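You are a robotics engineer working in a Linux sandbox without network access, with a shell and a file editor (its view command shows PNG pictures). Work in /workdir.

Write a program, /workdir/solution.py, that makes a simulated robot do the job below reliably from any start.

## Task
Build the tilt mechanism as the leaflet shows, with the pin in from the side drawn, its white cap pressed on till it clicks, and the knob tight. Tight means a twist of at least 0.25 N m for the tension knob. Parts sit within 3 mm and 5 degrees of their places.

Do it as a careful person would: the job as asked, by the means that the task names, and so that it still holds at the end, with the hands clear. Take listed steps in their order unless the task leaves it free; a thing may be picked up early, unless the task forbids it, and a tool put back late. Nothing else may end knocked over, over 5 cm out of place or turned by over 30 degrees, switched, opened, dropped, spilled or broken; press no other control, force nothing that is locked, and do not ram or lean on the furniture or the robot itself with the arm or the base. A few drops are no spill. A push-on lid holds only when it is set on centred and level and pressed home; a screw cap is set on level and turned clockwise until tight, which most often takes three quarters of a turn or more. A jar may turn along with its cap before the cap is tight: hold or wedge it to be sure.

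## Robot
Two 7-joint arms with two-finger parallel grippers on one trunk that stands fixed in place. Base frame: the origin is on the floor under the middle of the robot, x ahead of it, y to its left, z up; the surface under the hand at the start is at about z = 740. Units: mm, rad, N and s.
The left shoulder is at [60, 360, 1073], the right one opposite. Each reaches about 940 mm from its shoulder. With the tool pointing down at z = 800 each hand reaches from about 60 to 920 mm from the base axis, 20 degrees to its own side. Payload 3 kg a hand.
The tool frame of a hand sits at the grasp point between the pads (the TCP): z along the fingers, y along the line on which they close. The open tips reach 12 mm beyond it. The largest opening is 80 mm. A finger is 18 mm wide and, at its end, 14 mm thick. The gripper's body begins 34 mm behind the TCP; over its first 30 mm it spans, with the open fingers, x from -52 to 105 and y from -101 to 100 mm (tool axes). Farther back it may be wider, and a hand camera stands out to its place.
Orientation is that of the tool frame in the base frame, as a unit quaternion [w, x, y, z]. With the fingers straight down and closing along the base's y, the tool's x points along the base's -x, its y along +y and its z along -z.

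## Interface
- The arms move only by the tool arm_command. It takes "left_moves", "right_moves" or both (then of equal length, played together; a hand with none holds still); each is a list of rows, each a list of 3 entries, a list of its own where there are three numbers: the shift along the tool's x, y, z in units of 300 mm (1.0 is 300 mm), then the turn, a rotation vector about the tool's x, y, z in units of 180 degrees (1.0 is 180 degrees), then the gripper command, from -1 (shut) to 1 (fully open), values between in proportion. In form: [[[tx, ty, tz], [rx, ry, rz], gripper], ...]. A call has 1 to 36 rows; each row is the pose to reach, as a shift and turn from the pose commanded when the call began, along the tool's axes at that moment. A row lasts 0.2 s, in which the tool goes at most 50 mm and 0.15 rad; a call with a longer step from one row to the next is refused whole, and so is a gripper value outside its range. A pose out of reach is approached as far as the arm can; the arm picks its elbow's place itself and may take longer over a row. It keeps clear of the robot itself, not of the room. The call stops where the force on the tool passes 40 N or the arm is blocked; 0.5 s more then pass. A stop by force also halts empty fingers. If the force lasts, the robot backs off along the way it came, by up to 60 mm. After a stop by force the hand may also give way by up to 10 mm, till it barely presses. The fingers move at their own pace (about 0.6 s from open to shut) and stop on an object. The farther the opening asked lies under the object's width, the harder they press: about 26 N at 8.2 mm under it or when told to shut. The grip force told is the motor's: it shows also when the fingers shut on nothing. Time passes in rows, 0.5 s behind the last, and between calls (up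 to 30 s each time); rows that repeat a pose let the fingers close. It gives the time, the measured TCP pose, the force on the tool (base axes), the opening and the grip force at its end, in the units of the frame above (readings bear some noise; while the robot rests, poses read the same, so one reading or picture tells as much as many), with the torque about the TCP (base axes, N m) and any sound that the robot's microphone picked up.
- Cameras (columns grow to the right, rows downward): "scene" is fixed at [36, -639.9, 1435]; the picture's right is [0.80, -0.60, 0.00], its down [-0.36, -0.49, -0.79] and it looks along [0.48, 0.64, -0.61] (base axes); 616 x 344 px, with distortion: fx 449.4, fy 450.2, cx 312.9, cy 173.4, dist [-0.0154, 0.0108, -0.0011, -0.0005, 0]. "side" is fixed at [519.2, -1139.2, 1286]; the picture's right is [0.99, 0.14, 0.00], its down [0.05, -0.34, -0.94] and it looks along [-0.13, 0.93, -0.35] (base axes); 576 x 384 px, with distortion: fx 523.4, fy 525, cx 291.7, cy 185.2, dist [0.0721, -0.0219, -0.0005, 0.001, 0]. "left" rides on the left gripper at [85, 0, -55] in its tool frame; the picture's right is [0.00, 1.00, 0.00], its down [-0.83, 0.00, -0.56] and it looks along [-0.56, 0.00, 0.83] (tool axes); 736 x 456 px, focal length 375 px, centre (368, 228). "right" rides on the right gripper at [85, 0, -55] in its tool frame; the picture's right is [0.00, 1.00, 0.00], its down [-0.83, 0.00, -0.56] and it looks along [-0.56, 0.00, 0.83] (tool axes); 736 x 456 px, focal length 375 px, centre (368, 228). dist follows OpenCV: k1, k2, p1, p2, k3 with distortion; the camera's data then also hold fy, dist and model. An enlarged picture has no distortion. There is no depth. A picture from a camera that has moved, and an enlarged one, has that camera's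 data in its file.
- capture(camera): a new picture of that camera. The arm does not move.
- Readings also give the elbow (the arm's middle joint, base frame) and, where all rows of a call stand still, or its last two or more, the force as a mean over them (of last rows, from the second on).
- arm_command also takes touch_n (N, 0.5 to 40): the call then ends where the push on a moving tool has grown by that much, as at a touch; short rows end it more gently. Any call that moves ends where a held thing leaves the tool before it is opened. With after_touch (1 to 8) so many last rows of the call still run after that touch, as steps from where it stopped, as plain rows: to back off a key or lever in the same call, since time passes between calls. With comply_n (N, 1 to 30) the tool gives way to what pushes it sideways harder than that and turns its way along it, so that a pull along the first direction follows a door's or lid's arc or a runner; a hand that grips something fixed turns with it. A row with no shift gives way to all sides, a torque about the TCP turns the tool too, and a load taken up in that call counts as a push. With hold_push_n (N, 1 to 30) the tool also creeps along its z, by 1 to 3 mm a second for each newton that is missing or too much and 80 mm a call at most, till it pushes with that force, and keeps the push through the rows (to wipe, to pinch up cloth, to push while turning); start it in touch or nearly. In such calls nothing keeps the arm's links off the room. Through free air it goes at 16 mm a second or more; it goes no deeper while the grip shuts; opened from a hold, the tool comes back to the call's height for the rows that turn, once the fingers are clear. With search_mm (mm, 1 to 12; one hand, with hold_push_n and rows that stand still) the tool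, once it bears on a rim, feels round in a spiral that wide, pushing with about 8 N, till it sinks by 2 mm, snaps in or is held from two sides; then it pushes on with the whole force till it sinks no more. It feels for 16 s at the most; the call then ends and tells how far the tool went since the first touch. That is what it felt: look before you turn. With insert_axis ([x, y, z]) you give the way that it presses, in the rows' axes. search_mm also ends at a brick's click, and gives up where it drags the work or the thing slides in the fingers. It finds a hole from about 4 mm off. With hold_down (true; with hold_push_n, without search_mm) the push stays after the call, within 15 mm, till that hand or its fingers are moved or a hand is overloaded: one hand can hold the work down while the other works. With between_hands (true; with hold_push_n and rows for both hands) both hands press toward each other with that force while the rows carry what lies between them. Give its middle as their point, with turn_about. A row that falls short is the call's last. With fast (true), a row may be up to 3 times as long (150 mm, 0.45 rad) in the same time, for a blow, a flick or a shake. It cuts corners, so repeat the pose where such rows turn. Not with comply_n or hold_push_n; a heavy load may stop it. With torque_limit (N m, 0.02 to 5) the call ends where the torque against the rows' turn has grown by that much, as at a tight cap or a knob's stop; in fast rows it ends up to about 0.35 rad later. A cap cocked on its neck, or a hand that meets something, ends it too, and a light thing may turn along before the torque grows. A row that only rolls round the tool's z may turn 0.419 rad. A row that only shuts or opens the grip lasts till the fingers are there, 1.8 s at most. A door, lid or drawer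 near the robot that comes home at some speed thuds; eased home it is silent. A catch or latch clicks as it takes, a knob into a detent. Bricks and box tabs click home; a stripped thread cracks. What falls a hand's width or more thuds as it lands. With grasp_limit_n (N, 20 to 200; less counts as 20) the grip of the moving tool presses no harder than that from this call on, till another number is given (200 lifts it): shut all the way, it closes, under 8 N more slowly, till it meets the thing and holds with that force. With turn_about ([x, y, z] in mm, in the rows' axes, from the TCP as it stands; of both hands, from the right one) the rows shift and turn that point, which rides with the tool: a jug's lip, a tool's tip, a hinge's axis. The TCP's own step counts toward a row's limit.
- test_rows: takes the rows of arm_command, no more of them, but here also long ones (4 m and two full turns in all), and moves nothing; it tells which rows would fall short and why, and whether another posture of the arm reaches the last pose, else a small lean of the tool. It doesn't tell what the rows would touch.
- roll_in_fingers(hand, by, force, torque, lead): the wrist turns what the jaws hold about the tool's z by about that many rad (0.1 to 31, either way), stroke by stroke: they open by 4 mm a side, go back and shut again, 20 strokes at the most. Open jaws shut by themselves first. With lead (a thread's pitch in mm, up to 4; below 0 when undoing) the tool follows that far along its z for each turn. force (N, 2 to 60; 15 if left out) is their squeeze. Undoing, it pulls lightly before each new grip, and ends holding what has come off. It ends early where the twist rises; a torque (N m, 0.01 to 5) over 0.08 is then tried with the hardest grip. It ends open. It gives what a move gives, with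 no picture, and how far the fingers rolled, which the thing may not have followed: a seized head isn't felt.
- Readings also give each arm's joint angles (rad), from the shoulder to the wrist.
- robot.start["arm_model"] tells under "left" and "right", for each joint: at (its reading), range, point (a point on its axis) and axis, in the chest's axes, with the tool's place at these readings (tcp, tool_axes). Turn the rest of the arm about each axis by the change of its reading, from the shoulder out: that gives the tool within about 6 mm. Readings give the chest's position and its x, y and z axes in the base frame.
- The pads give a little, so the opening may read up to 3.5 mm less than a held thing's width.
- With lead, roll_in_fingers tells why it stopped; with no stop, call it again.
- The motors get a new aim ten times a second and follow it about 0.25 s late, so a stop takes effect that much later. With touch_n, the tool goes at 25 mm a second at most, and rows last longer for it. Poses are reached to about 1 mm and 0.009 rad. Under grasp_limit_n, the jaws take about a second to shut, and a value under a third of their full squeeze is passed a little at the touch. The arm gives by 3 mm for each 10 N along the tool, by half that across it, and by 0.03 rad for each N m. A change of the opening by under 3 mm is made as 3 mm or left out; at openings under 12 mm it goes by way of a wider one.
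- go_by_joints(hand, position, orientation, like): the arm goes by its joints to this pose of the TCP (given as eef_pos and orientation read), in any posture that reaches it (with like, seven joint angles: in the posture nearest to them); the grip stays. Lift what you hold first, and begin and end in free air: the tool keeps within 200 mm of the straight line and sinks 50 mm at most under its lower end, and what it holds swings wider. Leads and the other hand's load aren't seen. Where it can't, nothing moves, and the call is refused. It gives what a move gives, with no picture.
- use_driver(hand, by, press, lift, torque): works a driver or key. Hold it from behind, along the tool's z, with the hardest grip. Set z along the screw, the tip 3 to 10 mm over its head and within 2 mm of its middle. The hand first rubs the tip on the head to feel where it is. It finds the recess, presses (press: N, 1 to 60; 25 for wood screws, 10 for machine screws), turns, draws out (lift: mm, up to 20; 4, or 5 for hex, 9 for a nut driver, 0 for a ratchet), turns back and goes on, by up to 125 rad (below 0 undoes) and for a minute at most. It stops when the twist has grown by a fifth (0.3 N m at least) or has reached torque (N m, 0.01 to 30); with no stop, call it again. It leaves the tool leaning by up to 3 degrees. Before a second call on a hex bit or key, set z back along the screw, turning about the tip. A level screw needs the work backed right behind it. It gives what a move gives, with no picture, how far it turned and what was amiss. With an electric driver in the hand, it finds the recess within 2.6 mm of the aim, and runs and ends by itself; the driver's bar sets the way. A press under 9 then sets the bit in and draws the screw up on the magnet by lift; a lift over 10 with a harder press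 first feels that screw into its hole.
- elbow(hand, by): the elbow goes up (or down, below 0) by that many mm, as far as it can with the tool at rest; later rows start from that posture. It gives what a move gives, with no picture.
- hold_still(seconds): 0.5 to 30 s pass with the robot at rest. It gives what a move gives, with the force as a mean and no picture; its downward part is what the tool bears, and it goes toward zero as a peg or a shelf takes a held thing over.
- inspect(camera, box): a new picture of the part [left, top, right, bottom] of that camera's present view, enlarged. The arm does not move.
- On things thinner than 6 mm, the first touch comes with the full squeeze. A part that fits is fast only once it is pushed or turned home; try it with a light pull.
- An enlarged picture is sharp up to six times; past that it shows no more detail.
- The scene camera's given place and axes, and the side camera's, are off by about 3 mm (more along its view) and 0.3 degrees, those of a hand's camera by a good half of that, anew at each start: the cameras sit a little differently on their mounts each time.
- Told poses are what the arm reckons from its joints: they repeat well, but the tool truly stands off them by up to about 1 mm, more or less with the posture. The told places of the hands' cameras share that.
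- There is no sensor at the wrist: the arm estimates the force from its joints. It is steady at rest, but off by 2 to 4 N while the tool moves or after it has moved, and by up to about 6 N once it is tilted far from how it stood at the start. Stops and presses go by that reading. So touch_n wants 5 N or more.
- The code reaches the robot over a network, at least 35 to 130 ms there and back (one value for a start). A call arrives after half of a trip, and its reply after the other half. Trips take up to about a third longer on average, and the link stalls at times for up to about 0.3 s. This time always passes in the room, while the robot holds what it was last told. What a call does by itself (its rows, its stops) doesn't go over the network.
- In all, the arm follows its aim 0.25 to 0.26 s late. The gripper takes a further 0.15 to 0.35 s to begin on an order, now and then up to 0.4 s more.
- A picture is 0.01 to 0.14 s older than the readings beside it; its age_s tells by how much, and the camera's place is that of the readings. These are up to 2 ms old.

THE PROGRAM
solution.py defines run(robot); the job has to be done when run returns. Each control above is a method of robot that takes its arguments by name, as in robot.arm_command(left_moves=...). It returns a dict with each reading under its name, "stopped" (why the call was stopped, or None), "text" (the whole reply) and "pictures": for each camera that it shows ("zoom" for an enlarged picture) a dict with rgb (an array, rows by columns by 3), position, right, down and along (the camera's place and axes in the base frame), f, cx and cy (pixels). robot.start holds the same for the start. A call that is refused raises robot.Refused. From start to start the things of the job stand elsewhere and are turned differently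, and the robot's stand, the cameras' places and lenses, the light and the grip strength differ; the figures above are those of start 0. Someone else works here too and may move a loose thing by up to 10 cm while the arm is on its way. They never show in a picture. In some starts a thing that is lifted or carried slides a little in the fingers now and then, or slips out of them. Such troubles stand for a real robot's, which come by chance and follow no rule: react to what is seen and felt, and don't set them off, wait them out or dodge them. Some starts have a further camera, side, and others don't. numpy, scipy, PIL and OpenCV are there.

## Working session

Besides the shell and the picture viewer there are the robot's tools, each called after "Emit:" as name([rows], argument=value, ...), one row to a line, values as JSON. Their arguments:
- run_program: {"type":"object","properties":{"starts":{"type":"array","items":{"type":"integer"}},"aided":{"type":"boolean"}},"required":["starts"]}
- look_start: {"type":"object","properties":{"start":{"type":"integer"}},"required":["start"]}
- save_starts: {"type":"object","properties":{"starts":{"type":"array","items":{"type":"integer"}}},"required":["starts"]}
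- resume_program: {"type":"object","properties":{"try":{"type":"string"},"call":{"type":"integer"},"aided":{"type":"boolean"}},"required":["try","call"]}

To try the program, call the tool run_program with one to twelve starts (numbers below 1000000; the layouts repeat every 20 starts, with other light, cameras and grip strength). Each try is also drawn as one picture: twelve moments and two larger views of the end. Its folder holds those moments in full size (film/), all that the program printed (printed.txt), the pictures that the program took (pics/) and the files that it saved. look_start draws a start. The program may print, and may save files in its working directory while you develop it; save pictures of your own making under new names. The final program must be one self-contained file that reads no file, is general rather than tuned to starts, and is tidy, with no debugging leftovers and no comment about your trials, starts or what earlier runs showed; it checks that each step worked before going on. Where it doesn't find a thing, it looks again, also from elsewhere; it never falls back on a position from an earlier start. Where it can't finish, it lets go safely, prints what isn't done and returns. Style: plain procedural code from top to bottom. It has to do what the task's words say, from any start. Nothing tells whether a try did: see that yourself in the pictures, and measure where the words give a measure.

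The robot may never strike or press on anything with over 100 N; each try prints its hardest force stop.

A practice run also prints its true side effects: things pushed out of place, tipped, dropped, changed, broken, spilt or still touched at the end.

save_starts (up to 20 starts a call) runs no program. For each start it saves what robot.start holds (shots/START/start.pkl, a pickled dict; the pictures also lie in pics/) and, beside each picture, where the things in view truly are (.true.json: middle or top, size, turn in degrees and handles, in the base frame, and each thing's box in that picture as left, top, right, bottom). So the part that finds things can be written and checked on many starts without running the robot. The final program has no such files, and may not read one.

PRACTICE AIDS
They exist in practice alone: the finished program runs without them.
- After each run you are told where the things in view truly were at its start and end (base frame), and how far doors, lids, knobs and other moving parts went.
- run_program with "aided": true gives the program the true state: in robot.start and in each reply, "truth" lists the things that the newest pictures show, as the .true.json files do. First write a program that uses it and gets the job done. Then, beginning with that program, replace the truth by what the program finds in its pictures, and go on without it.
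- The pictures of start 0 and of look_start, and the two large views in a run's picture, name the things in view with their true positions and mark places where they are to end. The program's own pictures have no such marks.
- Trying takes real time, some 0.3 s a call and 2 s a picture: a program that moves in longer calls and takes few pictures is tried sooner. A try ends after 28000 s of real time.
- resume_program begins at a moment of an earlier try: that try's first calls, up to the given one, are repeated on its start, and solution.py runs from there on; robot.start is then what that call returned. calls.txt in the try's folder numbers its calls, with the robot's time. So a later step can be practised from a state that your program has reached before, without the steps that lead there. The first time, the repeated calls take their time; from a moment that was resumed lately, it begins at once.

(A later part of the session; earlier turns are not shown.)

```bash
cd /workdir && cat p2_parts.py p3_arm.py
```

```text
# ---------------------------------------------------------------- the parts and the hand

ACROSS = pose(turn=(PI / 2, 0, 0))      # a section drawn in x and z, extruded toward -y
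ALONG = pose(turn=(0, PI / 2, 0))       # a turned body whose axis is x
TABLE, MAT = 740.0, 3.0
BOLT_X, BOLT_TOP, PEGS_X, PIVOT_Z, CHEEK_Y = 50.0, 96.0, (79.0, -66.0), 28.0, 30.0


def plate_shape():
    ear = np.array([(95, 40), (100, 68), (68, 72), (50, 40)], float)
    outline = rounded(np.r_[ear, ear[::-1] * (-1, 1), -ear, ear[::-1] * (1, -1)], 9.8)
    slots = [circle(4, 0.5) * (1.38, 1) + (x, y) for x in (-83, 83) for y in (-57, 57)]
    cheek = [(-56, 3.9), (56, 3.9), (56, 17.8), (20.1, 43.8), (-20.1, 43.8), (-56, 17.8)]
    bore = [circle(4.75, 0.3) + (0, PIVOT_Z)]
    posts = [lathe([(0, 3.9), (4, 3.9), (4, top - 1), (3, top), (0, top)], flat(x, 0, 0))
             for x, top in ((PEGS_X[0], 12.9), (PEGS_X[1], 12.9), (BOLT_X, BOLT_TOP))]
    return [prism(outline, 0, 3.9, gap=3, holes=slots), prism(cheek, 26.5, CHEEK_Y, ACROSS, holes=bore),
            prism(cheek, -CHEEK_Y, -26.5, ACROSS, holes=bore), *posts]


def knob_shape():
    a = np.linspace(0, 2 * PI, 120, endpoint=False)
    star = (24.3 + 2.67 * np.cos(6 * a))[:, None] * np.c_[np.cos(a), np.sin(a)]
    return [prism(star, 11, 25, gap=1.5, scales=(0.968, 1)), prism(star, 25, 28, gap=1.5, scales=(1, 0.888)),
            lathe([(0, 0), (12.05, 0), (13.08, 11), (0, 11)])]


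def finger_shape():
    """The finger on the tool's +y side, with its pad's face in y = 0."""
    face = [(-8.6, -5.4), (8.6, -5.4), (8.6, 9.5), (6.3, 11.8), (-6.3, 11.8), (-8.6, 9.5)]
    shank = [(8.4, -5.4), (14.4, -5.4), (25.4, -21.9), (25.4, -34), (16.9, -34), (16.9, -21.9)]
    return [prism(face, -9.5, 0, ACROSS, gap=1), prism(face, -14.4, -9.5, ACROSS, gap=1),
            prism(shank, -9.75, 9.75, flat(0, 0, 0, PI / 2) @ ACROSS, gap=1)]


FINGER = finger_shape()
SHAPES = {
    "plate": plate_shape(),
    "stop": [lathe([(4.6, 0), (12, 0), (12, 10), (5.6, 10), (4.6, 8.95)], gap=1)],
    "housing": [prism(rectangle(-80, 92, -25.5, 25.5), 0, 27.5, holes=[circle(4.6, 0.3) + (BOLT_X, 0)]),
                prism(circle(4.8, 0.3) + (0, 14), -25.5, 25.5, ACROSS, gap=1.5),
                lathe([(13.8, 27.5), (19.85, 27.5), (18, 60), (13.8, 60)], flat(-45, 0, 0))],
    "pin": [lathe([(0, -14), (8, -14), (9, -13), (9, 0), (4, 0), (4, 70.8), (2.8, 72), (0, 72)], ALONG, gap=1)],
    "cap": [lathe([(0, -17), (7.8, -17), (9, -15.8), (9, 0), (5.75, 0), (4.3, -1.45), (4.3, -11), (0, -11)], ALONG,
                  gap=1)],
    "cup": [lathe([(4.5, 0), (20, 0), (20, 11), (17.95, 11), (16.75, 9.8), (16.75, 3), (4.5, 3)])],
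    "spring": [coil(13.45, 2.45, (0, 0.8, 4.7, 5.5), (2.5, 4.6, 35.4, 37.5))],
    "cover": [lathe([(20, 0), (24.4, 0), (21.9, 27), (4.45, 27), (4.45, 25), (18, 25)])],
    "knob": knob_shape(),
}
CRADLES = {
    "pin": [prism(rectangle(-25, 89, -20, 20), -30, -19), prism(rectangle(5, 65, -9, 9), -19, -3)],
    "cap": [prism(rectangle(-28.5, 11.5, -24, 24), -29, -18), prism(rectangle(-15, -2, -13, 13), -18, -5)],
}

# Colours as log(red / green), log(blue / green) and log(brightness), against the bare table.
COLOURS = dict(table=(0, 0, 0), dark=(0.02, 0.06, -0.7), red=(0.77, -0.25, -0.3), blue=(-0.09, 0.17, -0.35),
               gold=(0.23, -0.7, -0.15), wood=(0.25, -0.33, -0.2), green=(-0.1, -0.1, -0.05), white=(0.04, -0.04, 0.5))


def looks(colour, outline, heights, yaws=1, middle=(0, 0, 0), alike=(0,), least=1.15):
    """How a thing shows from above: an outline of one colour between two heights, to be tried at so many yaws;
    where that outline's middle is in the thing's frame; the turns that leave it much the same; the least score."""
    return SimpleNamespace(colour=colour, outline=np.array(outline, float), heights=heights, yaws=yaws, least=least,
                           middle=pose(middle), alike=[pose(middle, (0, 0, a)) @ inv(pose(middle)) for a in alike])


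LOOKS = {   # the pin and the cap are told by their wooden cradles
    "mat": looks("green", rectangle(-130, 130, -110, 110), [MAT], 36, least=0.8),
    "plate": looks("dark", SHAPES["plate"][0]["section"], [MAT + 2], 45, alike=(0, PI)),
    "stop": looks("red", circle(12), [0, 10]),
    "housing": looks("blue", rectangle(-86, 86, -25.5, 25.5), [0, 27], 45, (6, 0, 0), (0, PI)),
    "pin": looks("wood", rectangle(-57, 57, -20, 20), [0, 11], 36, (32, 0, -30), (0, PI), 1.0),
    "cap": looks("wood", rectangle(-20, 20, -24, 24), [0, 11], 18, (-8.5, 0, -29), np.arange(4) * PI / 2, 0.95),
    "cup": looks("gold", circle(20), [0, 11]),
    "spring": looks("gold", circle(16), [2, 38], alike=np.arange(8) * PI / 4),
    "cover": looks("dark", circle(23), [0, 27]),
    "knob": looks("dark", circle(24), [12, 27], alike=np.arange(3) * PI / 9),
}


def handling(width, force, folds, grips, entry=0.0, drop=0.0):
    """How a part is held: its width, the squeeze, its symmetry about the upright, and tool poses in its frame,
    the best first; how far from its seat it first meets the others, and how far above the seat it is let go."""
    return SimpleNamespace(width=width, force=force, grips=grips, entry=entry, drop=drop,
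                           folds=[flat(0, 0, 0, 2 * PI * k / folds) for k in range(folds)])


def leaning(height, tilts=(0, -0.15, -0.3)):
    return [down((0, 0, height), 0, tilt) for tilt in tilts]


PARTS = {
    "plate": handling(60, 200, 1, [down((-15, 0, 33)), down((3, 0, 33), PI)]),
    "stop": handling(24, 20, 24, leaning(15, (0, 0.18, -0.15, -0.3)), 9),
    "housing": handling(37, 200, 1, [down((-45, 0, 54), yaw) for yaw in (-PI / 2, PI / 2)], 82),
    "pin": handling(18, 20, 1, [down((-14, 0, 4), 0, -0.33)], 72),
    "cap": handling(18, 20, 1, [down((-14.5, 0, 8.5), 0, -0.33)], 11.5),
    "cup": handling(40, 20, 24, leaning(15), 54.5, 9),
    "spring": handling(32, 20, 24, leaning(34), 51.5),
    "cover": handling(45, 20, 24, leaning(22), 35.3),
    "knob": handling(46, 20, 6, leaning(24), 2),
}
SEATS = {   # in the plate's frame, whose x points to the bolt's end
    "stops": [flat(x, 0, 4) for x in PEGS_X],
    "housing": flat(0, 0, 14),
    "pin": flat(0, CHEEK_Y, PIVOT_Z - 0.3, -PI / 2),
    "cap": flat(0, -CHEEK_Y - 0.5, PIVOT_Z - 0.7, PI / 2),
    "cup": flat(BOLT_X, 0, 41.5),
    "spring": flat(BOLT_X, 0, 44.5),
    "cover": flat(BOLT_X, 0, 60.7),
    "knob": flat(BOLT_X, 0, 94.6),
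}
KNOB_HOME_Z, THREAD_PITCH = 87.7, 1.25


def hand_boxes(shut, wide):
    """Boxes (x, y and z ranges, in the tool's frame) round the hand, with the jaws between these openings."""
    a, b = shut / 2, wide / 2
    finger = np.array([(-8.6, 8.6, a, b + 14.4, -6, 12), (-10, 10, a + 8, b + 25.5, -34, -6)])
    body = [(-18, 18, -100, 100, -70, -34), (-27, 27, -100, 100, -100, -70), (-52, -28, -16, 16, -80, -44),
            (72, 108, -13, 13, -81, -49), (29, 84, -13, 13, -94, -74), (-55, 55, -55, 55, -260, -94)]
    return np.r_[finger, finger[:, [0, 1, 3, 2, 4, 5]] * (1, 1, -1, -1, 1, 1), body]


# ---------------------------------------------------------------- moving and looking

SHOULDER = {"left": np.array([60.0, 360, 1073]), "right": np.array([60.0, -360, 1073])}
SIDE = {"left": 1, "right": -1}
OTHER = {"left": "right", "right": "left"}
state = SimpleNamespace()


class Setback(Exception):
    """A step did not work and may be tried again."""


def call(control, **arguments):
    try:
        reply = getattr(state.robot, control)(**arguments)
    except state.robot.Refused as why:
        raise Setback(f"{control} was refused: {why}")
    state.reading = {**state.reading, **reply}
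    state.clicked |= bool(re.search("heard.*(snap|click)", reply["text"]))
    return reply


def tool(hand):
    w, x, y, z = state.reading[hand + "_orientation"]
    return pose(state.reading[hand + "_eef_pos"], Rotation.from_quat([x, y, z, w]).as_rotvec())


def opening(hand):
    return state.reading[hand + "_opening"]


def wrist_turn(hand, T):
    """The yaw at the middle of the wrist's range for a tool pose, and the pose's yaw from there."""
    x, y, _ = T[:3, 3] - 207 * T[:3, 2] - SHOULDER[hand]
    middle = np.arctan2(y, x) - SIDE[hand] * PI / 4
    return middle, wrap(np.arctan2(-T[0, 1], T[1, 1]) - middle)


def stretch(hand, T):
    """The distance from shoulder to wrist at a tool pose."""
    x, y, z = apply(inv(T), SHOULDER[hand])
    return np.hypot(np.hypot(x, y) - 88, z + 207)


def posture(hand, goal):
    """The joint angles for a tool pose with the elbow upright, or None where the arm has none."""
    arm = {key: np.array(value, float) for key, value in state.reading["arm_model"][hand].items()}
    middle, turn = wrist_turn(hand, goal)
    q = np.array([-SIDE[hand] * middle - PI / 4, 0.3, 0, 2.0, 0, 0.8, SIDE[hand] * turn - PI / 4])
    for _ in range(12):
        T, axes, points = pose(state.reading["chest position"]), [], []
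        for point, axis, angle in zip(arm["point"], arm["axis"], q - arm["at"]):
            axes.append(T[:3, :3] @ axis)
            points.append(apply(T, point))
            T = T @ pose(point, axis * angle) @ pose(-point)
        at, R = apply(T, arm["tcp"]), T[:3, :3] @ arm["tool_axes"].T
        miss = np.r_[goal[:3, 3] - at, 200 * np.cross(R.T, goal[:3, :3].T).sum(0)]
        if length(miss) < 1:
            spare = np.minimum(q - arm["range"][:, 0], arm["range"][:, 1] - q)
            return q if (spare > (0.12, 0.12, 0.12, 0.03, 0.12, 0.12, 0.12)).all() else None
        slope = np.c_[np.cross(axes, at - np.array(points)), 400 * np.array(axes)] * (np.arange(7) != 2)[:, None]
        q += np.clip(np.linalg.solve(slope @ slope.T + np.eye(7), slope @ miss), -0.5, 0.5)
    return None


def way(hand, start, goal, step=40.0):
    """Poses from start to goal, on a straight line and round the way that the wrist can turn."""
    a, b = (sum(wrist_turn(hand, T)) for T in (start, goal))
    lean = flat(0, 0, 0, -a) @ start
    bend = six(inv(lean) @ flat(0, 0, 0, -b) @ goal)[3:]
    shift = goal[:3, 3] - start[:3, 3]
    count = int(max(length(shift) / step, np.hypot(b - a, length(bend)) / min(0.13, step / 150))) + 1
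    poses = []
    for t in np.arange(1, count + 1) / count:
        T = flat(0, 0, 0, a + t * (b - a)) @ lean @ pose(turn=t * bend)
        T[:3, 3] = start[:3, 3] + t * shift
        poses.append(T)
    return poses


def commanded(hand):
    """The pose that rows count from: the last aim, blended with the reading unless the arm fell short."""
    off = 0.4 * six(inv(state.aim[hand]) @ tool(hand))
    return state.aim[hand] @ pose(off[:3], off[3:]) if apart(state.aim[hand], tool(hand)) < 2.5 else tool(hand)


def row(hand, step):
    """The row for a step, which is a pose in the tool's frame."""
    return [list(six(step)[:3] / 300), list(six(step)[3:] / PI), state.jaws[hand] / 40 - 1]


def follow(ways, **options):
    """Take one hand or both through their lists of poses. Tells why the move was cut short, or None."""
    count = max(map(len, ways.values()))
    for first in range(0, count, 14):
        rows = {}
        for hand, poses in ways.items():
            start, poses = commanded(hand), (poses + poses[-1:] * count)[first:min(first + 14, count)]
            if apart(start, poses[0]) > 65:
                return "out of reach"
            rows[hand + "_moves"], state.aim[hand] = [row(hand, inv(start) @ T) for T in poses], poses[-1]
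        stopped = call("arm_command", **rows, **options)["stopped"]
        for hand in ways:
            check_hold(hand)
        if stopped:
            return stopped
    return None


def move(goals, step=40.0, **options):
    """Move one hand or both straight to their goals. Tells why the move was cut short, or None."""
    return follow({hand: way(hand, commanded(hand), goal, step) for hand, goal in goals.items()}, **options)


def go(hand, goal, within=3.0, step=40.0, **options):
    """Move through free air, and correct until the tool is within so many mm of the goal."""
    for _ in range(4):
        stopped = move({hand: goal}, step, **options)
        if stopped:
            raise Setback(f"the {hand} hand was stopped: {stopped}")
        if apart(tool(hand), goal) < within:
            return
    if apart(tool(hand), goal) > within + 3:
        raise Setback(f"the {hand} hand falls short")


def creep(hand, goal, within=3.0):
    """Go slowly, stopping at a touch."""
    go(hand, goal, within, 20, touch_n=12)


def set_jaws(hand, width, force=200):
    state.jaws[hand] = float(np.clip(width, 0, 80))
    call("arm_command", grasp_limit_n=force, **{hand + "_moves": [row(hand, np.eye(4))] * 2})


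def check_hold(hand):
    """Notice that a part has left the fingers."""
    if hand in state.held and opening(hand) < PARTS[state.held[hand].name].width - 8:
        raise Setback(f"the {state.held.pop(hand).name} has slipped out of the fingers")


def fingers(width):
    """Both fingers, in the tool's frame."""
    return [dict(body, at=T @ body["at"], back=body["back"] @ inv(T))
            for T in (flat(0, width / 2, 0), flat(0, -width / 2, 0, PI)) for body in FINGER]


def in_hand(hand):
    """The shape and pose of a hand's fingers, and of what they hold."""
    held = [state.held[hand]] if hand in state.held else []
    return [(fingers(opening(hand)), tool(hand))] + [(SHAPES[part.name], tool(hand) @ part.pose) for part in held]


def calibrate(hand):
    """Find where a hand's camera truly sits, from where it shows the hand's own fingers."""
    view = make_view(call("capture", camera=hand)["pictures"][hand])
    T, share = fit([view], fingers(opening(hand)), tool(hand), [2.5, 1.5, 2.5, 0.002, 0.001, 0.002], reach=6)
    if share > state.cameras[hand].share:
        state.cameras[hand] = SimpleNamespace(
            share=share, mount=inv(tool(hand)) @ view["T"], shift=-six(inv(tool(hand)) @ T)[:3], f=view["f"],
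            centre=view["centre"], size=np.array(view["rgb"].shape[1::-1]))


def look(hand, points=None):
    """A view from a hand's camera: the whole of it, or enlarged to the part that shows the points."""
    camera = state.cameras[hand]
    if points is None:
        picture = call("capture", camera=hand)["pictures"][hand]
    else:
        uv = np.clip(project(dict(vars(camera), back=inv(tool(hand) @ camera.mount)), points), 0, camera.size)
        size = camera.size * np.clip((np.ptp(uv, axis=0) / camera.size).max(), 1 / 6, 1)
        low = np.clip((uv.min(0) + uv.max(0) - size) / 2, 0, camera.size - size)
        picture = call("inspect", camera=hand, box=[int(v) for v in np.r_[low, low + size]])["pictures"]["zoom"]
    view = make_view(picture, tool(hand)[:3, :3] @ camera.shift)
    view["hand"] = in_hand(hand)
    return view
```

```bash
cd /workdir && cat p4_find.py
```

```text
# ---------------------------------------------------------------- finding things on the table

CELL, CORNER, CELLS = 3.0, np.array([150.0, -650.0]), (334, 467)     # a grid over the table, x by y
SURE = 0.55                                                         # the share of edges that makes a match
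VIEWPOINTS = [(620, 190, 0.4), (450, 190, 0.4), (690, 230, 0.2), (540, 320, 0.4), (380, 290, 0.4), (680, 130, 0.4),
              (530, 130, 0.2)]                                       # x, y to the hand's own side, tilt


def colour_map(view, grey):
    """The number of the nearest of COLOURS for each pixel, given the table's grey; -1 where the hand hides it."""
    r, g, b = np.moveaxis(np.log((view["soft"] + 4) / (grey + 4)), 2, 0)
    tone = np.stack([r - g, b - g, (r + g + b) / 3], 2)
    labels = np.argmin([length((tone - colour) / (1, 1, 5)) for colour in COLOURS.values()], 0).astype(np.float32)
    for shape, T in view["hand"]:
        for body in shape:
            hull = cv2.convexHull(project(view, cloud([body], T)).astype(np.int32))
            cv2.polylines(cv2.fillConvexPoly(labels, hull, -1), [hull], True, -1, 20)
    return labels


def footprint(view, colour, heights):
    """Over the grid: 1 where the view shows the colour at all of these heights, -1 where not, 0 where it can't tell."""
    lens, layers = np.r_[np.c_[np.eye(2) * view["f"], view["centre"]], [[0, 0, 1]]], []
    for z in heights:
        cell_to_pixel = lens @ view["back"][:3] @ [[0, CELL, CORNER[0]], [CELL, 0, CORNER[1]], [0, 0, TABLE + z], [0, 0, 1]]
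        seen = cv2.warpPerspective(view["labels"], cell_to_pixel, CELLS[::-1], borderValue=-1,
                                   flags=cv2.INTER_NEAREST | cv2.WARP_INVERSE_MAP)
        layers.append(np.where(seen == list(COLOURS).index(colour), 1, np.where(seen < 0, 0, -1)))
    return np.min(layers, 0).astype(np.float32)


def leaflet_cells(view):
    """The cells of the grid that the leaflet covers or hides."""
    return np.maximum.accumulate(cv2.blur(np.maximum(footprint(view, "white", [0]), 0), (15, 15)) > 0.4, 0)


def leaflet_cloud(cells):
    """Points on a leaflet that leans back from the near edge of those cells."""
    columns = np.flatnonzero(cells.any(0))[::4]
    foot = np.c_[CORNER + CELL * np.c_[cells.argmax(0)[columns], columns], np.full(len(columns), TABLE)]
    return (foot[:, None] + np.arange(0, 270, 12)[:, None] * (0.7, 0, 1)).reshape(-1, 3)


def sightings(view, name):
    """Rough poses, each after its score, at which the view shows the colour and the outline of a thing."""
    sign = LOOKS[name]
    cells = cv2.GaussianBlur(footprint(view, sign.colour, sign.heights) * ~view["leaflet"], (0, 0), 0.7)
    half = int(length(sign.outline).max() / CELL) + 5
    marked = np.argwhere(cells > 0.5)
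    if len(marked) < 10:
        return []
    low, high = np.maximum(marked.min(0) - half, 0), marked.max(0) + half
    yaws, scores, found = np.linspace(0, PI, sign.yaws, endpoint=False), [], []
    for yaw in yaws:
        corners = (sign.outline @ flat(0, 0, 0, yaw)[:2, :2].T / CELL + half)[:, ::-1]
        body = cv2.fillPoly(np.zeros((2 * half + 1,) * 2, np.float32), [np.round(corners * 16).astype(np.int32)], 1, shift=4)
        core, rim = cv2.erode(body, None), cv2.dilate(body, None, iterations=2) - body
        scores.append(cv2.filter2D(cells[low[0]:high[0], low[1]:high[1]], -1, core / core.sum() - rim / rim.sum(),
                                   borderType=cv2.BORDER_CONSTANT))
    best = np.max(scores, 0)
    while len(found) < 3 and best.max() > sign.least:
        i, j = np.unravel_index(best.argmax(), best.shape)
        T = flat(*(CORNER + CELL * (low + (i, j))), TABLE, yaws[np.argmax([score[i, j] for score in scores])])
        found.append((best[i, j], on_ground(T) @ inv(sign.middle)))
        cv2.circle(best, (int(j), int(i)), half, 0, -1)
    return found


def on_ground(T):
    """The pose put at the height of the table, or of the mat where that lies under it."""
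    on_mat = any((np.abs(apply(inv(mat), T[:3, 3])[:2]) < (130, 110)).all() for mat in state.places["mat"])
    return at_height(T, TABLE + MAT * on_mat)


def middle_of(name, T):
    return (T @ LOOKS[name].middle)[:2, 3]


def known_at(at, within):
    """The known places of parts that have their middle near a point."""
    return [T for name in SHAPES for T in state.places[name] if length(middle_of(name, T) - at) < within]


def covered(name, at):
    """Whether a point lies within the outline of a known part of another kind."""
    return any(cv2.pointPolygonTest(LOOKS[other].outline.astype(np.float32),
                                    tuple(apply(inv(T @ LOOKS[other].middle), (*at, 0))[:2]), False) > 0
               for other in SHAPES if other != name for T in state.places[other])


def plate():
    return state.places["plate"][0]


def scenery():
    """The name and pose of each part that is known to be on the table or on the plate."""
    built = [(name, T @ seat) for T in state.places["plate"] for name, seat in state.built]
    return [(name, T) for name in SHAPES for T in state.places[name]] + built


def holder(name):
    """The hand that holds such a part, or None."""
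    return next((hand for hand, held in state.held.items() if held.name == name), None)


def loose(name):
    """How many parts of a kind should be lying about."""
    return 1 + (name == "stop") - bool(holder(name)) - [kind for kind, _ in state.built].count(name)


def shape_of(hand, name):
    """The shape of a part; a rubber stop goes oval in the grip."""
    if name != "stop" or holder(name) != hand:
        return SHAPES[name]
    turn = pose(turn=six(state.held[hand].pose)[3:])
    oval = inv(turn) @ np.diag([1.005, (opening(hand) + 1) / PARTS[name].width, 1, 1]) @ turn
    return [dict(body, at=oval, back=inv(oval)) for body in SHAPES[name]]


def see(hand, name, guess, shift=1.5, tilt=0.004, spin=0.02, starts=(np.eye(4),), reach=4.0):
    """The pose of a part in a close view, and how well it matches. Each start is a pose from the guess."""
    shape, slack = shape_of(hand, name), [shift, shift, min(shift, 1.5), tilt, tilt, spin]
    if name in ("pin", "cap"):
        slack[3] = 0
    elif name in ("stop", "cup", "cover"):
        slack[5] = 0
    elif name in ("spring", "knob") and len(starts) > 1:
        slack[5] = yaw_of(starts[1]) / 2
    points = np.concatenate([cloud(shape, guess @ start)[::3] for start in starts])
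    view = look(hand, np.concatenate([points + side * (reach + 2) for side in np.r_[np.eye(3), -np.eye(3)]]))
    view["hand"] = view["hand"][:1 if holder(name) == hand else 2]
    others = [(SHAPES[kind], T) for kind, T in scenery() if kind != name] + in_hand(OTHER[hand])
    others = [(thing, T) for thing, T in others if length((T - guess)[:3, 3]) < 150]
    return max((fit([view], shape, guess @ start, slack, others, reach) for start in starts), key=lambda match: match[1])


def notice(hand, view):
    """Enter in state.places what a whole view shows of loose parts where they were not known to be."""
    view["labels"] = colour_map(view, state.grey[hand])
    view["leaflet"] = leaflet_cells(view)
    for score, T in sightings(view, "mat"):
        if score > state.mat_score:
            state.mat_score, state.places["mat"] = score, [T]
    seen = [(score, name, guess) for name in SHAPES if loose(name) for score, guess in sightings(view, name)]
    confirmed = [T for _, name, guess in seen for T in known_at(middle_of(name, guess), 12)]
    for _, name, guess in sorted(seen, key=lambda s: -s[0] - length(LOOKS[s[1]].outline).max() / 20):
        if known_at(middle_of(name, guess), 12) or covered(name, middle_of(name, guess)):
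            continue
        T, share = see(hand, name, guess, 3, spin=0.08, starts=LOOKS[name].alike, reach=6)
        if share < SURE or known_at(middle_of(name, T), 12):
            continue
        known, T = state.places[name], level(T)
        stale = [k for k, old in enumerate(known) if not any(old is sure for sure in confirmed)]
        if len(known) < loose(name):
            known.append(T)
        elif stale:
            known[min(stale, key=lambda k: length(known[k][:2, 3] - T[:2, 3]))] = T
        confirmed.append(T)
        if name in CRADLES:
            state.fixed = np.r_[state.fixed, cloud(CRADLES[name], T)]


def survey(at_least=0):
    """Look over the table from one viewpoint after another till every loose part is found."""
    for number, (x, y, tilt) in enumerate(VIEWPOINTS):
        missing = [name for name in SHAPES if len(state.places[name]) < loose(name)]
        if not missing and state.places["mat"] and number >= at_least:
            return
        for hand in SIDE:
            rise(hand, 1060)
        move({hand: down((x, SIDE[hand] * y, 1060), 0, tilt) for hand in SIDE})
        for hand in SIDE:
            if state.cameras[hand].share < 0.65 and hand not in state.held:
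                calibrate(hand)
            view = look(hand)
            state.grey.setdefault(hand, np.median(view["soft"].reshape(-1, 3), 0))
            notice(hand, view)
            if number < at_least:
                state.fixed = np.r_[state.fixed, leaflet_cloud(view["leaflet"])]


def locate(name):
    """The known places of a kind of part, looked for afresh if there are none."""
    if not state.places[name]:
        survey()
    if not state.places[name]:
        raise Setback(f"the {name} is nowhere to be seen")
    return state.places[name]


def check_plate(hand):
    """Measure where the plate is; where it has gone from its place, find it again and tell so."""
    T, share = see(hand, "plate", plate(), spin=0.012)
    if share < SURE:
        T, share = see(hand, "plate", plate(), 5, spin=0.06, reach=12)
    if share < SURE:
        state.places["plate"] = []
        raise Setback("the plate is not where it was")
    state.places["plate"] = [level(T)]


def check_grip(hand):
    """Measure how the held part sits in the fingers."""
    held = state.held[hand]
    T, share = see(hand, held.name, tool(hand) @ held.pose, tilt=0.03)
    if share < SURE + 0.1 or apart(T, tool(hand) @ held.pose) > 4:
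        T, share = see(hand, held.name, T, 4, 0.15, 0.1, reach=9)
    if share < SURE - 0.05:
        raise Setback(f"the {held.name} can't be made out in the fingers")
    held.pose = inv(tool(hand)) @ T
```

```bash
cd /workdir && cat p5_job.py
```

```text
# ---------------------------------------------------------------- planning

OVER_ALL = TABLE + MAT + BOLT_TOP + 27      # at this height an empty hand is clear of every part
JAW_ROOM = 14                               # the jaws open this much wider than a part


def obstacles(but=None):
    return np.concatenate([state.fixed] + [cloud(SHAPES[name], T) for name, T in scenery() if T is not but])


def clearance(T, boxes, points):
    """The distance from the boxes of a hand at tool pose T to the nearest of the points."""
    p = apply(inv(T), points[length(points[:, :2] - T[:2, 3]) < 190])[:, None]
    return length(np.maximum(np.maximum(boxes[:, ::2] - p, p - boxes[:, 1::2]), 0)).min(initial=100)


def lowest(T):
    """The height of the lowest corner of a hand at tool pose T."""
    return T[2, 3] + (hand_boxes(0, 80).reshape(-1, 3, 2) * T[2, :3, None]).min(2).sum(1).min()


def rest_pose(hand):
    return down((540, state.places["mat"][0][1, 3] + SIDE[hand] * 380, 1050))


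def easiest(hand, name, poses, points):
    """The cost and the number of the tool pose that the arm reaches best, with the most room round it."""
    boxes, costs = hand_boxes(PARTS[name].width, PARTS[name].width + JAW_ROOM), []
    for T in poses:
        gap = clearance(T, boxes, points)
        costs.append(4 * max(0, 1 - gap / 16) ** 2 + 6 * (gap < 2) + 0.15 * wrist_turn(hand, T)[1] ** 2
                     + (stretch(hand, T) / 700) ** 8 + apart(tool(hand), T) / 1000)
    for k in np.argsort(costs):
        T = poses[k]
        if stretch(hand, T) < 705 and length((T - rest_pose(OTHER[hand]))[:2, 3]) > 230:
            if all(posture(hand, shifted(T, (0, 0, up))) is not None for up in (0, 110)):
                return costs[k], k
    return np.inf, 0


def plan_grasp(name, places, target, grips, hands):
    """The best way to take a part from one of the places to the target (None: anywhere), or None."""
    folds, best = PARTS[name].folds, SimpleNamespace(cost=np.inf)
    for place in places:
        points = obstacles(but=place)
        for hand in hands:
            for rank, grip in enumerate(grips):
                cost, k = easiest(hand, name, [level(place) @ fold @ grip for fold in folds], points)
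                if target is not None and cost < best.cost:
                    cost += easiest(hand, name, [target @ fold @ grip for fold in folds], points)[0]
                if cost + 0.4 * rank < best.cost:
                    best = SimpleNamespace(cost=cost + 0.4 * rank, hand=hand, place=place, grip=folds[k] @ grip)
    return best if best.cost < np.inf else None


def free_places(name, yaws):
    """Poses on the bare table beside the mat where a part has room, the nearest to the mat first."""
    mat, near = state.places["mat"][0], cKDTree(obstacles()[:, :2])
    spots = [(x, y) for x in range(-180, 61, 20) for y in range(-280, 281, 20)]
    for x, y in sorted(spots, key=lambda spot: np.hypot(spot[0] + 80, spot[1])):
        for yaw in yaws:
            T = flat(*(mat[:2, 3] + (x, y)), TABLE, yaw)
            outline = cloud(SHAPES[name], T)[::3]
            off_mat = (np.abs(apply(inv(mat), outline)[:, :2]) > (138, 118)).any(1).all()
            if off_mat and near.query(outline[:, :2])[0].min() > 22:
                yield T


def work_place():
    """Where the plate is to stand: on the mat, bolt end away, with room round it and in both arms' reach."""
    mat, near = state.places["mat"][0], cKDTree(obstacles(but=plate())[:, :2])
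    outline = trace(SHAPES["plate"][0]["section"], 0, 6)[:, :2]
    sides = np.array([(x, y) for x in (-30, 0, 30) for y in (-90, -60, 60, 90)])

    def cost(at):
        gaps = np.array([near.query(at + points)[0].min() for points in (outline, sides)])
        far = [length(at + (BOLT_X, 0) - shoulder[:2]) - 740 for shoulder in SHOULDER.values()]
        return length(at - mat[:2, 3]) + 3 * max(0, *far) + np.maximum(0, 25 - gaps) ** 2 @ (1, 0.3)
    spots = [mat[:2, 3] + (x, y) for x in range(-66, 31, 6) for y in range(-60, 61, 6)]
    return flat(*min(spots, key=cost), TABLE + MAT)


# ---------------------------------------------------------------- carrying

def rise(hand, z):
    if tool(hand)[2, 3] < z - 3:
        go(hand, at_height(tool(hand), z), 6)


def raise_elbow(hand):
    """Bring an elbow that has drifted sideways back upright, high above the work."""
    if abs(state.reading[hand + "_joint angles"][2]) > 0.6:
        rise(hand, 950)
        q = posture(hand, tool(hand))
        if q is not None:
            call("go_by_joints", hand=hand, position=state.reading[hand + "_eef_pos"],
                 orientation=state.reading[hand + "_orientation"], like=q.tolist())
            check_hold(hand)


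def clear_height(hand, T, points):
    """The least height at which the hand passes a pose: over everything if it is empty, else low over what is there."""
    bodies, z = [(np.eye(4), hand_boxes(0, 80))], OVER_ALL
    if hand in state.held:
        held = state.held[hand]
        outline = cloud(SHAPES[held.name], np.eye(4))
        bodies.append((held.pose, np.c_[outline.min(0), outline.max(0)].reshape(1, 6)))
        z = T[2, 3] + TABLE + 22 - min(lowest(T), apply(T @ held.pose, outline)[:, 2].min())
    while z < 1060 and min(clearance(at_height(T, z) @ at, boxes, points) for at, boxes in bodies) < 12:
        z += 6
    return z


def travel(hand, goal):
    """Go across to the goal, or to the least clear height above it, rising where something is in the way."""
    raise_elbow(hand)
    points, poses = obstacles(), [tool(hand)] + way(hand, tool(hand), goal, 22 if hand in state.held else 36)
    z = np.array([clear_height(hand, T, points) for T in poses])
    end = at_height(goal, max(z[-1], goal[2, 3]))
    z[0], z[-1] = max(z[0], tool(hand)[2, 3]), end[2, 3]
    z = np.max([z, np.r_[z[1:], 0], np.r_[0, z[:-1]]], 0)
    z = np.minimum(np.maximum.accumulate(z), np.maximum.accumulate(z[::-1])[::-1])
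    z = [np.max(z - 24 * np.abs(np.arange(len(z)) - k)) for k in range(len(z))]
    rise(hand, z[0])
    stopped = follow({hand: [at_height(T, height) for T, height in zip(poses[1:], z[1:])]})
    if stopped:
        raise Setback(f"the {hand} hand was stopped on its way: {stopped}")
    raise_elbow(hand)
    if apart(tool(hand), end) > 6:
        go(hand, end, 6, 20)


def rest(hand):
    if apart(tool(hand), rest_pose(hand)) > 10:
        travel(hand, rest_pose(hand))


def pick_up(name, target, grips=None, hands=SIDE):
    """Take a part in a grip in which it can reach the target. Tells the hand, or None if no such grip is in reach."""
    part = PARTS[name]
    for looks_taken in range(6):
        plan = plan_grasp(name, locate(name), target, grips or part.grips, hands)
        if not plan:
            return None
        hand, grasp = plan.hand, level(plan.place) @ plan.grip
        if looks_taken and apart(tool(hand), at_height(grasp, tool(hand)[2, 3])) < 30:
            break
        rest(OTHER[hand])
        state.jaws[hand] = 80.0
        travel(hand, grasp)
        view, known = look(hand), state.places[name]
        T, share = see(hand, name, plan.place, 2.5, spin=0.04, starts=LOOKS[name].alike, reach=5)
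        known[:] = [old for old in known if old is not plan.place] + [level(T)] * (share > SURE)
        notice(hand, view)
    else:
        raise Setback(f"the {name} does not stay in its place")
    set_jaws(hand, part.width + JAW_ROOM)
    creep(hand, shifted(grasp, (0, 0, 28)))
    T, share = see(hand, name, plan.place)
    if share < SURE - 0.05 or apart(T, plan.place) > 8:
        raise Setback(f"the {name} is not under the hand")
    grasp = level(T) @ plan.grip
    if name in CRADLES:
        set_jaws(hand, part.width + 4)      # the fingers pass over the lugs of a cradle, not beside them
    move({hand: grasp}, 10, touch_n=8)
    if apart(tool(hand), grasp) > 4:
        raise Setback(f"the fingers met something beside the {name}")
    set_jaws(hand, part.width + 4)
    set_jaws(hand, 0, 20)
    if abs(opening(hand) - part.width) > 5:
        set_jaws(hand, part.width + JAW_ROOM)
        raise Setback(f"the fingers missed the {name}")
    if part.force > 20:
        set_jaws(hand, 0, part.force)
    state.held[hand] = SimpleNamespace(name=name, pose=inv(tool(hand)) @ level(T), source=plan.place)
    state.places[name] = [old for old in state.places[name] if old is not plan.place]
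    return hand


def let_go(hand):
    """Open the jaws and go straight up. Tells where the part was left."""
    held = state.held.pop(hand)
    T = tool(hand) @ held.pose
    set_jaws(hand, opening(hand) + JAW_ROOM - 2)
    go(hand, shifted(tool(hand), (0, 0, 55)), 6, 20)
    return T


def best_fold(hand, target):
    """The turn of the held part, among those alike, in which the hand best brings it to the target."""
    held = state.held[hand]
    folds = PARTS[held.name].folds
    cost, k = easiest(hand, held.name, [target @ fold @ inv(held.pose) for fold in folds], obstacles())
    if cost == np.inf:
        raise Setback(f"the {hand} hand can't bring the {held.name} to its place")
    return folds[k]


def set_down(hand, target):
    """Lower the held part, which is above the target, till it stands there, and let it go."""
    name = state.held[hand].name
    check_grip(hand)
    creep(hand, shifted(target, (0, 0, 8)) @ inv(state.held[hand].pose))
    move({hand: shifted(target, (0, 0, -1.5)) @ inv(state.held[hand].pose)}, 5, touch_n=8)
    if (tool(hand) @ state.held[hand].pose)[2, 3] > target[2, 3] + 4:
        raise Setback(f"something is in the way of the {name}")
    state.places[name].append(at_height(level(let_go(hand)), target[2, 3]))


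def put_aside(hand, target):
    target = target @ best_fold(hand, target)
    travel(hand, target @ inv(state.held[hand].pose))
    set_down(hand, target)


def fetch(name, target, grips=None, hands=SIDE):
    """Get a part in hand for the target, if need be by way of a place from which it can be taken so."""
    hand = holder(name) or pick_up(name, target, grips, hands)
    if hand:
        return hand
    yaws = [0] if len(PARTS[name].folds) > 1 else yaw_of(target) + np.array([0, 0.8, -0.8, 1.6, -1.6])
    for spot, _ in zip(free_places(name, yaws), range(40)):
        if plan_grasp(name, [spot], target, grips or PARTS[name].grips, hands):
            hand = pick_up(name, spot)
            if hand:
                put_aside(hand, spot)
                hand = pick_up(name, target, grips, hands)
            if hand:
                return hand
    raise Setback(f"neither hand can take the {name} to its place")


# ---------------------------------------------------------------- the steps of the leaflet

NUDGES = [(0, 0), (0, 0), (1, 0), (-1, 0), (0, 1), (0, -1)]      # mm off the aim, try after try


def place_plate():
    """Stand the plate so that the left hand reaches the pin's side and the right hand the cap's."""
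    if not holder("plate"):
        locate("plate")
        state.work_place = work_place()
        if apart(plate(), state.work_place) < 12:
            return
    hand = fetch("plate", state.work_place)
    travel(hand, state.work_place @ inv(state.held[hand].pose))
    set_down(hand, state.work_place)
    check_plate(hand)
    if apart(plate(), state.work_place) > 20:
        raise Setback("the plate does not stand where it should")


def short_of(name, seat, by):
    """The pose of a part that has this far to go to its seat."""
    return plate() @ seat @ pose((-by, 0, 0) if name in CRADLES else (0, 0, by))


def still_to_go(hand, seat):
    held = state.held[hand]
    x, _, z = (inv(plate() @ seat) @ tool(hand) @ held.pose)[:3, 3]
    return -x if held.name in CRADLES else z


def tool_short_of(hand, seat, by):
    return short_of(state.held[hand].name, seat, by) @ inv(state.held[hand].pose)


def line_up(hand, seat):
    """Bring the held part in line with its seat, a little before it meets anything. Tells the seat as it is aimed at."""
    name = state.held[hand].name
    seat, back = seat @ best_fold(hand, plate() @ seat), PARTS[name].entry + 12
    if apart(tool(hand), tool_short_of(hand, seat, back)) > 25:
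        travel(hand, tool_short_of(hand, seat, back))
    for _ in range(3):
        check_plate(hand)
        check_grip(hand)
        if apart(tool(hand), tool_short_of(hand, seat, back)) < 10:
            break
        creep(hand, at_height(tool_short_of(hand, seat, back), tool(hand)[2, 3]), 6)
        creep(hand, tool_short_of(hand, seat, back))
    return seat


def lower_onto(hand, seat):
    """Lower the held part over its peg or the bolt, down to its seat."""
    name = state.held[hand].name
    part = PARTS[name]
    for nudge in NUDGES:
        aim = pose((*nudge, 0)) @ line_up(hand, seat)
        creep(hand, tool_short_of(hand, aim, part.entry + 3), 0.8)
        for push in (8, 16):
            move({hand: tool_short_of(hand, aim, part.drop - 1.5)}, 10, touch_n=push)
            if still_to_go(hand, aim) < part.drop + 2:
                return
            if still_to_go(hand, aim) > part.entry - 4:
                break
        go(hand, tool_short_of(hand, aim, part.entry + 12), 6, 15)
    raise Setback(f"the {name} does not go on")


def check_seated(hand, name, seat, guess):
    """Look whether a part that was let go is in its seat; if it isn't, it counts as loose again."""
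    seat = seat @ flat(0, 0, 0, yaw_of(inv(plate() @ seat) @ guess) * (len(PARTS[name].folds) > 1))
    state.built.append((name, seat))
    check_plate(hand)
    T, share = see(hand, name, plate() @ seat, tilt=0.03)
    off = six(inv(plate() @ seat) @ T)
    if share < SURE - 0.1 or length(off[:3]) > 3 or length(off[3:5]) > 0.08:
        state.built.pop()
        state.places[name] += [T] * (share > SURE)
        raise Setback(f"the {name} is not in its seat")


def stack(name, seat):
    """Fetch a part that goes on from above, and seat it."""
    locate("plate")
    hand = fetch(name, short_of(name, seat, PARTS[name].drop))
    lower_onto(hand, seat)
    check_seated(hand, name, seat, let_go(hand))


def insert_pin():
    """Push the pin through cheeks and housing in stages, looking after each whether the plate gave way instead."""
    locate("plate")
    seat, entry = SEATS["pin"], PARTS["pin"].entry
    hand = fetch("pin", plate() @ seat, hands=["left"])
    for sideways, up in NUDGES:
        aim = line_up(hand, seat) @ pose((0, sideways, up))
        creep(hand, tool_short_of(hand, aim, entry + 3), 0.8)
        for stage in (entry - 13, 30, 6, -0.5):
            move({hand: tool_short_of(hand, aim, stage)}, 10, touch_n=10)
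            check_plate(hand)
            if still_to_go(hand, aim) > stage + 3:
                break
        else:
            return check_seated(hand, "pin", seat, let_go(hand))
        go(hand, tool_short_of(hand, aim, entry + 12), 6, 10)
    raise Setback("the pin does not go in")


def fingertips_at(name, gap):
    """The tool pose with the shut fingertips this far behind the seated pin's head or the cap."""
    back = {"pin": 14, "cap": 17}[name]
    return short_of(name, SEATS[name], back + gap + 11.2) @ down((0, 0, 6.2), 0, -0.33)


def bring_fingertips(hand, name, gap):
    set_jaws(hand, 0, 20)
    if apart(tool(hand), fingertips_at(name, gap)) > 25:
        travel(hand, fingertips_at(name, gap + 12))
        check_plate(hand)
        creep(hand, fingertips_at(name, gap + 12))
        check_plate(hand)
    move({hand: fingertips_at(name, gap)}, 10, touch_n=8)


def slide_cap_on():
    """Slide the cap on the pin's tip, with the left fingertips behind the pin's head."""
    locate("plate")
    seat, entry = SEATS["cap"], PARTS["cap"].entry
    hand = fetch("cap", plate() @ seat, hands=["right"])
    line_up(hand, seat)
    bring_fingertips("left", "pin", 0.3)
    state.clicked = False
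    for sideways, up in NUDGES:
        aim = line_up(hand, seat) @ pose((0, sideways, up))
        creep(hand, tool_short_of(hand, aim, entry + 4), 0.8)
        move({hand: tool_short_of(hand, aim, 0)}, 10, touch_n=8)
        if still_to_go(hand, aim) < entry - 6:
            del state.held[hand]
            state.built.append(("cap", seat))
            set_jaws(hand, opening(hand) + JAW_ROOM)
            return go(hand, fingertips_at("cap", 8), 3, 10)
        go(hand, tool_short_of(hand, aim, entry + 12), 6, 10)
    raise Setback("the cap does not go on the pin")


def press_cap():
    """Press head and cap together between the fingertips of both hands till the cap clicks."""
    locate("plate")
    bring_fingertips("left", "pin", 0.3)
    bring_fingertips("right", "cap", 1)
    inward = {hand: -SIDE[hand] * plate()[:3, 1] for hand in SIDE}
    for _ in range(14):
        squeeze = np.mean([-inward[hand] @ state.reading[hand + "_force"] for hand in SIDE])
        if state.clicked or abs(squeeze) > 33:
            break
        call("arm_command", **{hand + "_moves": [row(hand, pose(0.8 * inward[hand] @ tool(hand)[:3, :3]))] * 2
                               for hand in SIDE})
    move({hand: shifted(tool(hand), -20 * inward[hand]) for hand in SIDE}, 10)
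    for hand in SIDE:
        rise(hand, OVER_ALL)
    if not state.clicked:
        raise Setback("the cap has not clicked")


def knob_on_plate(hand):
    """Measure the knob on the bolt; tells its pose in the plate's frame."""
    check_plate(hand)
    T, share = see(hand, "knob", plate() @ state.built[-1][1], 2, 0.02, starts=LOOKS["knob"].alike, reach=5)
    if share < SURE - 0.1:
        raise Setback("the knob is not seen on the bolt")
    state.built[-1] = "knob", inv(plate()) @ T
    return state.built[-1][1]


def straddle_knob(hand):
    """Put the open fingers on two opposite flats of the knob, in the middle of the wrist's range."""
    set_jaws(hand, 68)
    knob = plate() @ level(knob_on_plate(hand))
    grasps = [knob @ fold @ PARTS["knob"].grips[0] for fold in PARTS["knob"].folds]
    grasp = min(grasps, key=lambda T: abs(wrist_turn(hand, T)[1] - 0.5))
    creep(hand, grasp, 1.2)
    return state.built[-1][1][2, 3]


def start_knob():
    """Set the knob on the bolt's tip, and turn it till its thread has it."""
    locate("plate")
    hand = state.turning_hand = fetch("knob", plate() @ SEATS["knob"], PARTS["knob"].grips[:1])
    lower_onto(hand, SEATS["knob"])
    state.built.append(("knob", inv(plate()) @ tool(hand) @ state.held.pop(hand).pose))
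    roll(hand, 2 * PI)


def roll(hand, by):
    stopped = call("roll_in_fingers", hand=hand, by=by, force=20, torque=0.35, lead=THREAD_PITCH)["stopped"]
    state.jaws[hand] = min(80, opening(hand))
    state.built[-1] = "knob", inv(plate()) @ level(tool(hand) @ inv(PARTS["knob"].grips[0]))
    return stopped


def twist(hand, samples):
    return np.mean([call("hold_still", seconds=0.5)[hand + "_torque"][2] for _ in range(samples)])


def tighten_knob():
    """Run the knob down its thread, then turn it, bearing down to keep the plate still, till the twist is there."""
    hand = state.turning_hand
    for _ in range(8):
        to_go = (straddle_knob(hand) - KNOB_HOME_Z) / THREAD_PITCH * 2 * PI
        if roll(hand, float(np.clip(to_go + 3, 3, 16))) and to_go < 14:
            break
    for _ in range(6):
        if straddle_knob(hand) > KNOB_HOME_Z + 2:
            raise Setback("the knob has not run down the bolt")
        unloaded = twist(hand, 4)
        set_jaws(hand, PARTS["knob"].width + 4)
        set_jaws(hand, 0, 20)
        set_jaws(hand, 0)
        for _ in range(9):
            call("arm_command", hold_push_n=22,
                 **{hand + "_moves": [row(hand, flat(0, 0, 0, a)) for a in (0, 0, 0.05, 0.1, 0.15, 0.15)]})
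            if twist(hand, 4) - unloaded > 0.45 and twist(hand, 12) - unloaded > 0.55:
                set_jaws(hand, 68)
                return rise(hand, OVER_ALL + 56)
    raise Setback("the knob does not get tight")


# ---------------------------------------------------------------- the job

def clear_hands():
    """After a setback, lift both hands off the work."""
    for hand in SIDE:
        try:
            if hand not in state.held:
                set_jaws(hand, max(opening(hand), state.jaws[hand]))
            rise(hand, clear_height(hand, tool(hand), obstacles()))
        except Setback as why:
            print(why)


def attempt(what, step, *arguments):
    """Do a step, again after each setback. Tells whether it worked."""
    for _ in range(4):
        try:
            step(*arguments)
            return True
        except Setback as why:
            print(f"{what}: {why}")
            clear_hands()
    return False


def leave():
    """Put down what is still held, and take the hands away."""
    for hand, held in list(state.held.items()):
        put_aside(hand, held.source)
    for hand in SIDE:
        rest(hand)


def begin(robot):
    vars(state).update(
        robot=robot, reading=robot.start, clicked=False, mat_score=0, held={}, built=[], grey={}, fixed=np.zeros((0, 3)),
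        places={name: [] for name in LOOKS},
        cameras={hand: SimpleNamespace(share=-1) for hand in SIDE}, jaws={hand: 80.0 for hand in SIDE})
    state.aim = {hand: tool(hand) for hand in SIDE}
    for hand in SIDE:
        calibrate(hand)


STEPS = [("finding the parts", survey, 3),
         ("placing the plate", place_plate),
         ("the first rubber stop", stack, "stop", SEATS["stops"][0]),
         ("the second rubber stop", stack, "stop", SEATS["stops"][1]),
         ("the housing", stack, "housing", SEATS["housing"]),
         ("the pin", insert_pin),
         ("putting the cap on", slide_cap_on),
         ("pressing the cap home", press_cap),
         ("the cup", stack, "cup", SEATS["cup"]),
         ("the spring", stack, "spring", SEATS["spring"]),
         ("the cover", stack, "cover", SEATS["cover"]),
         ("starting the knob", start_knob),
         ("tightening the knob", tighten_knob)]


def run(robot):
    begin(robot)
    steps = list(STEPS)
    while steps and attempt(*steps[0]):
        steps.pop(0)
    attempt("leaving", leave)
    print("Not done: " + ", ".join(step[0] for step in steps) if steps else "The tilt mechanism is built.")
```

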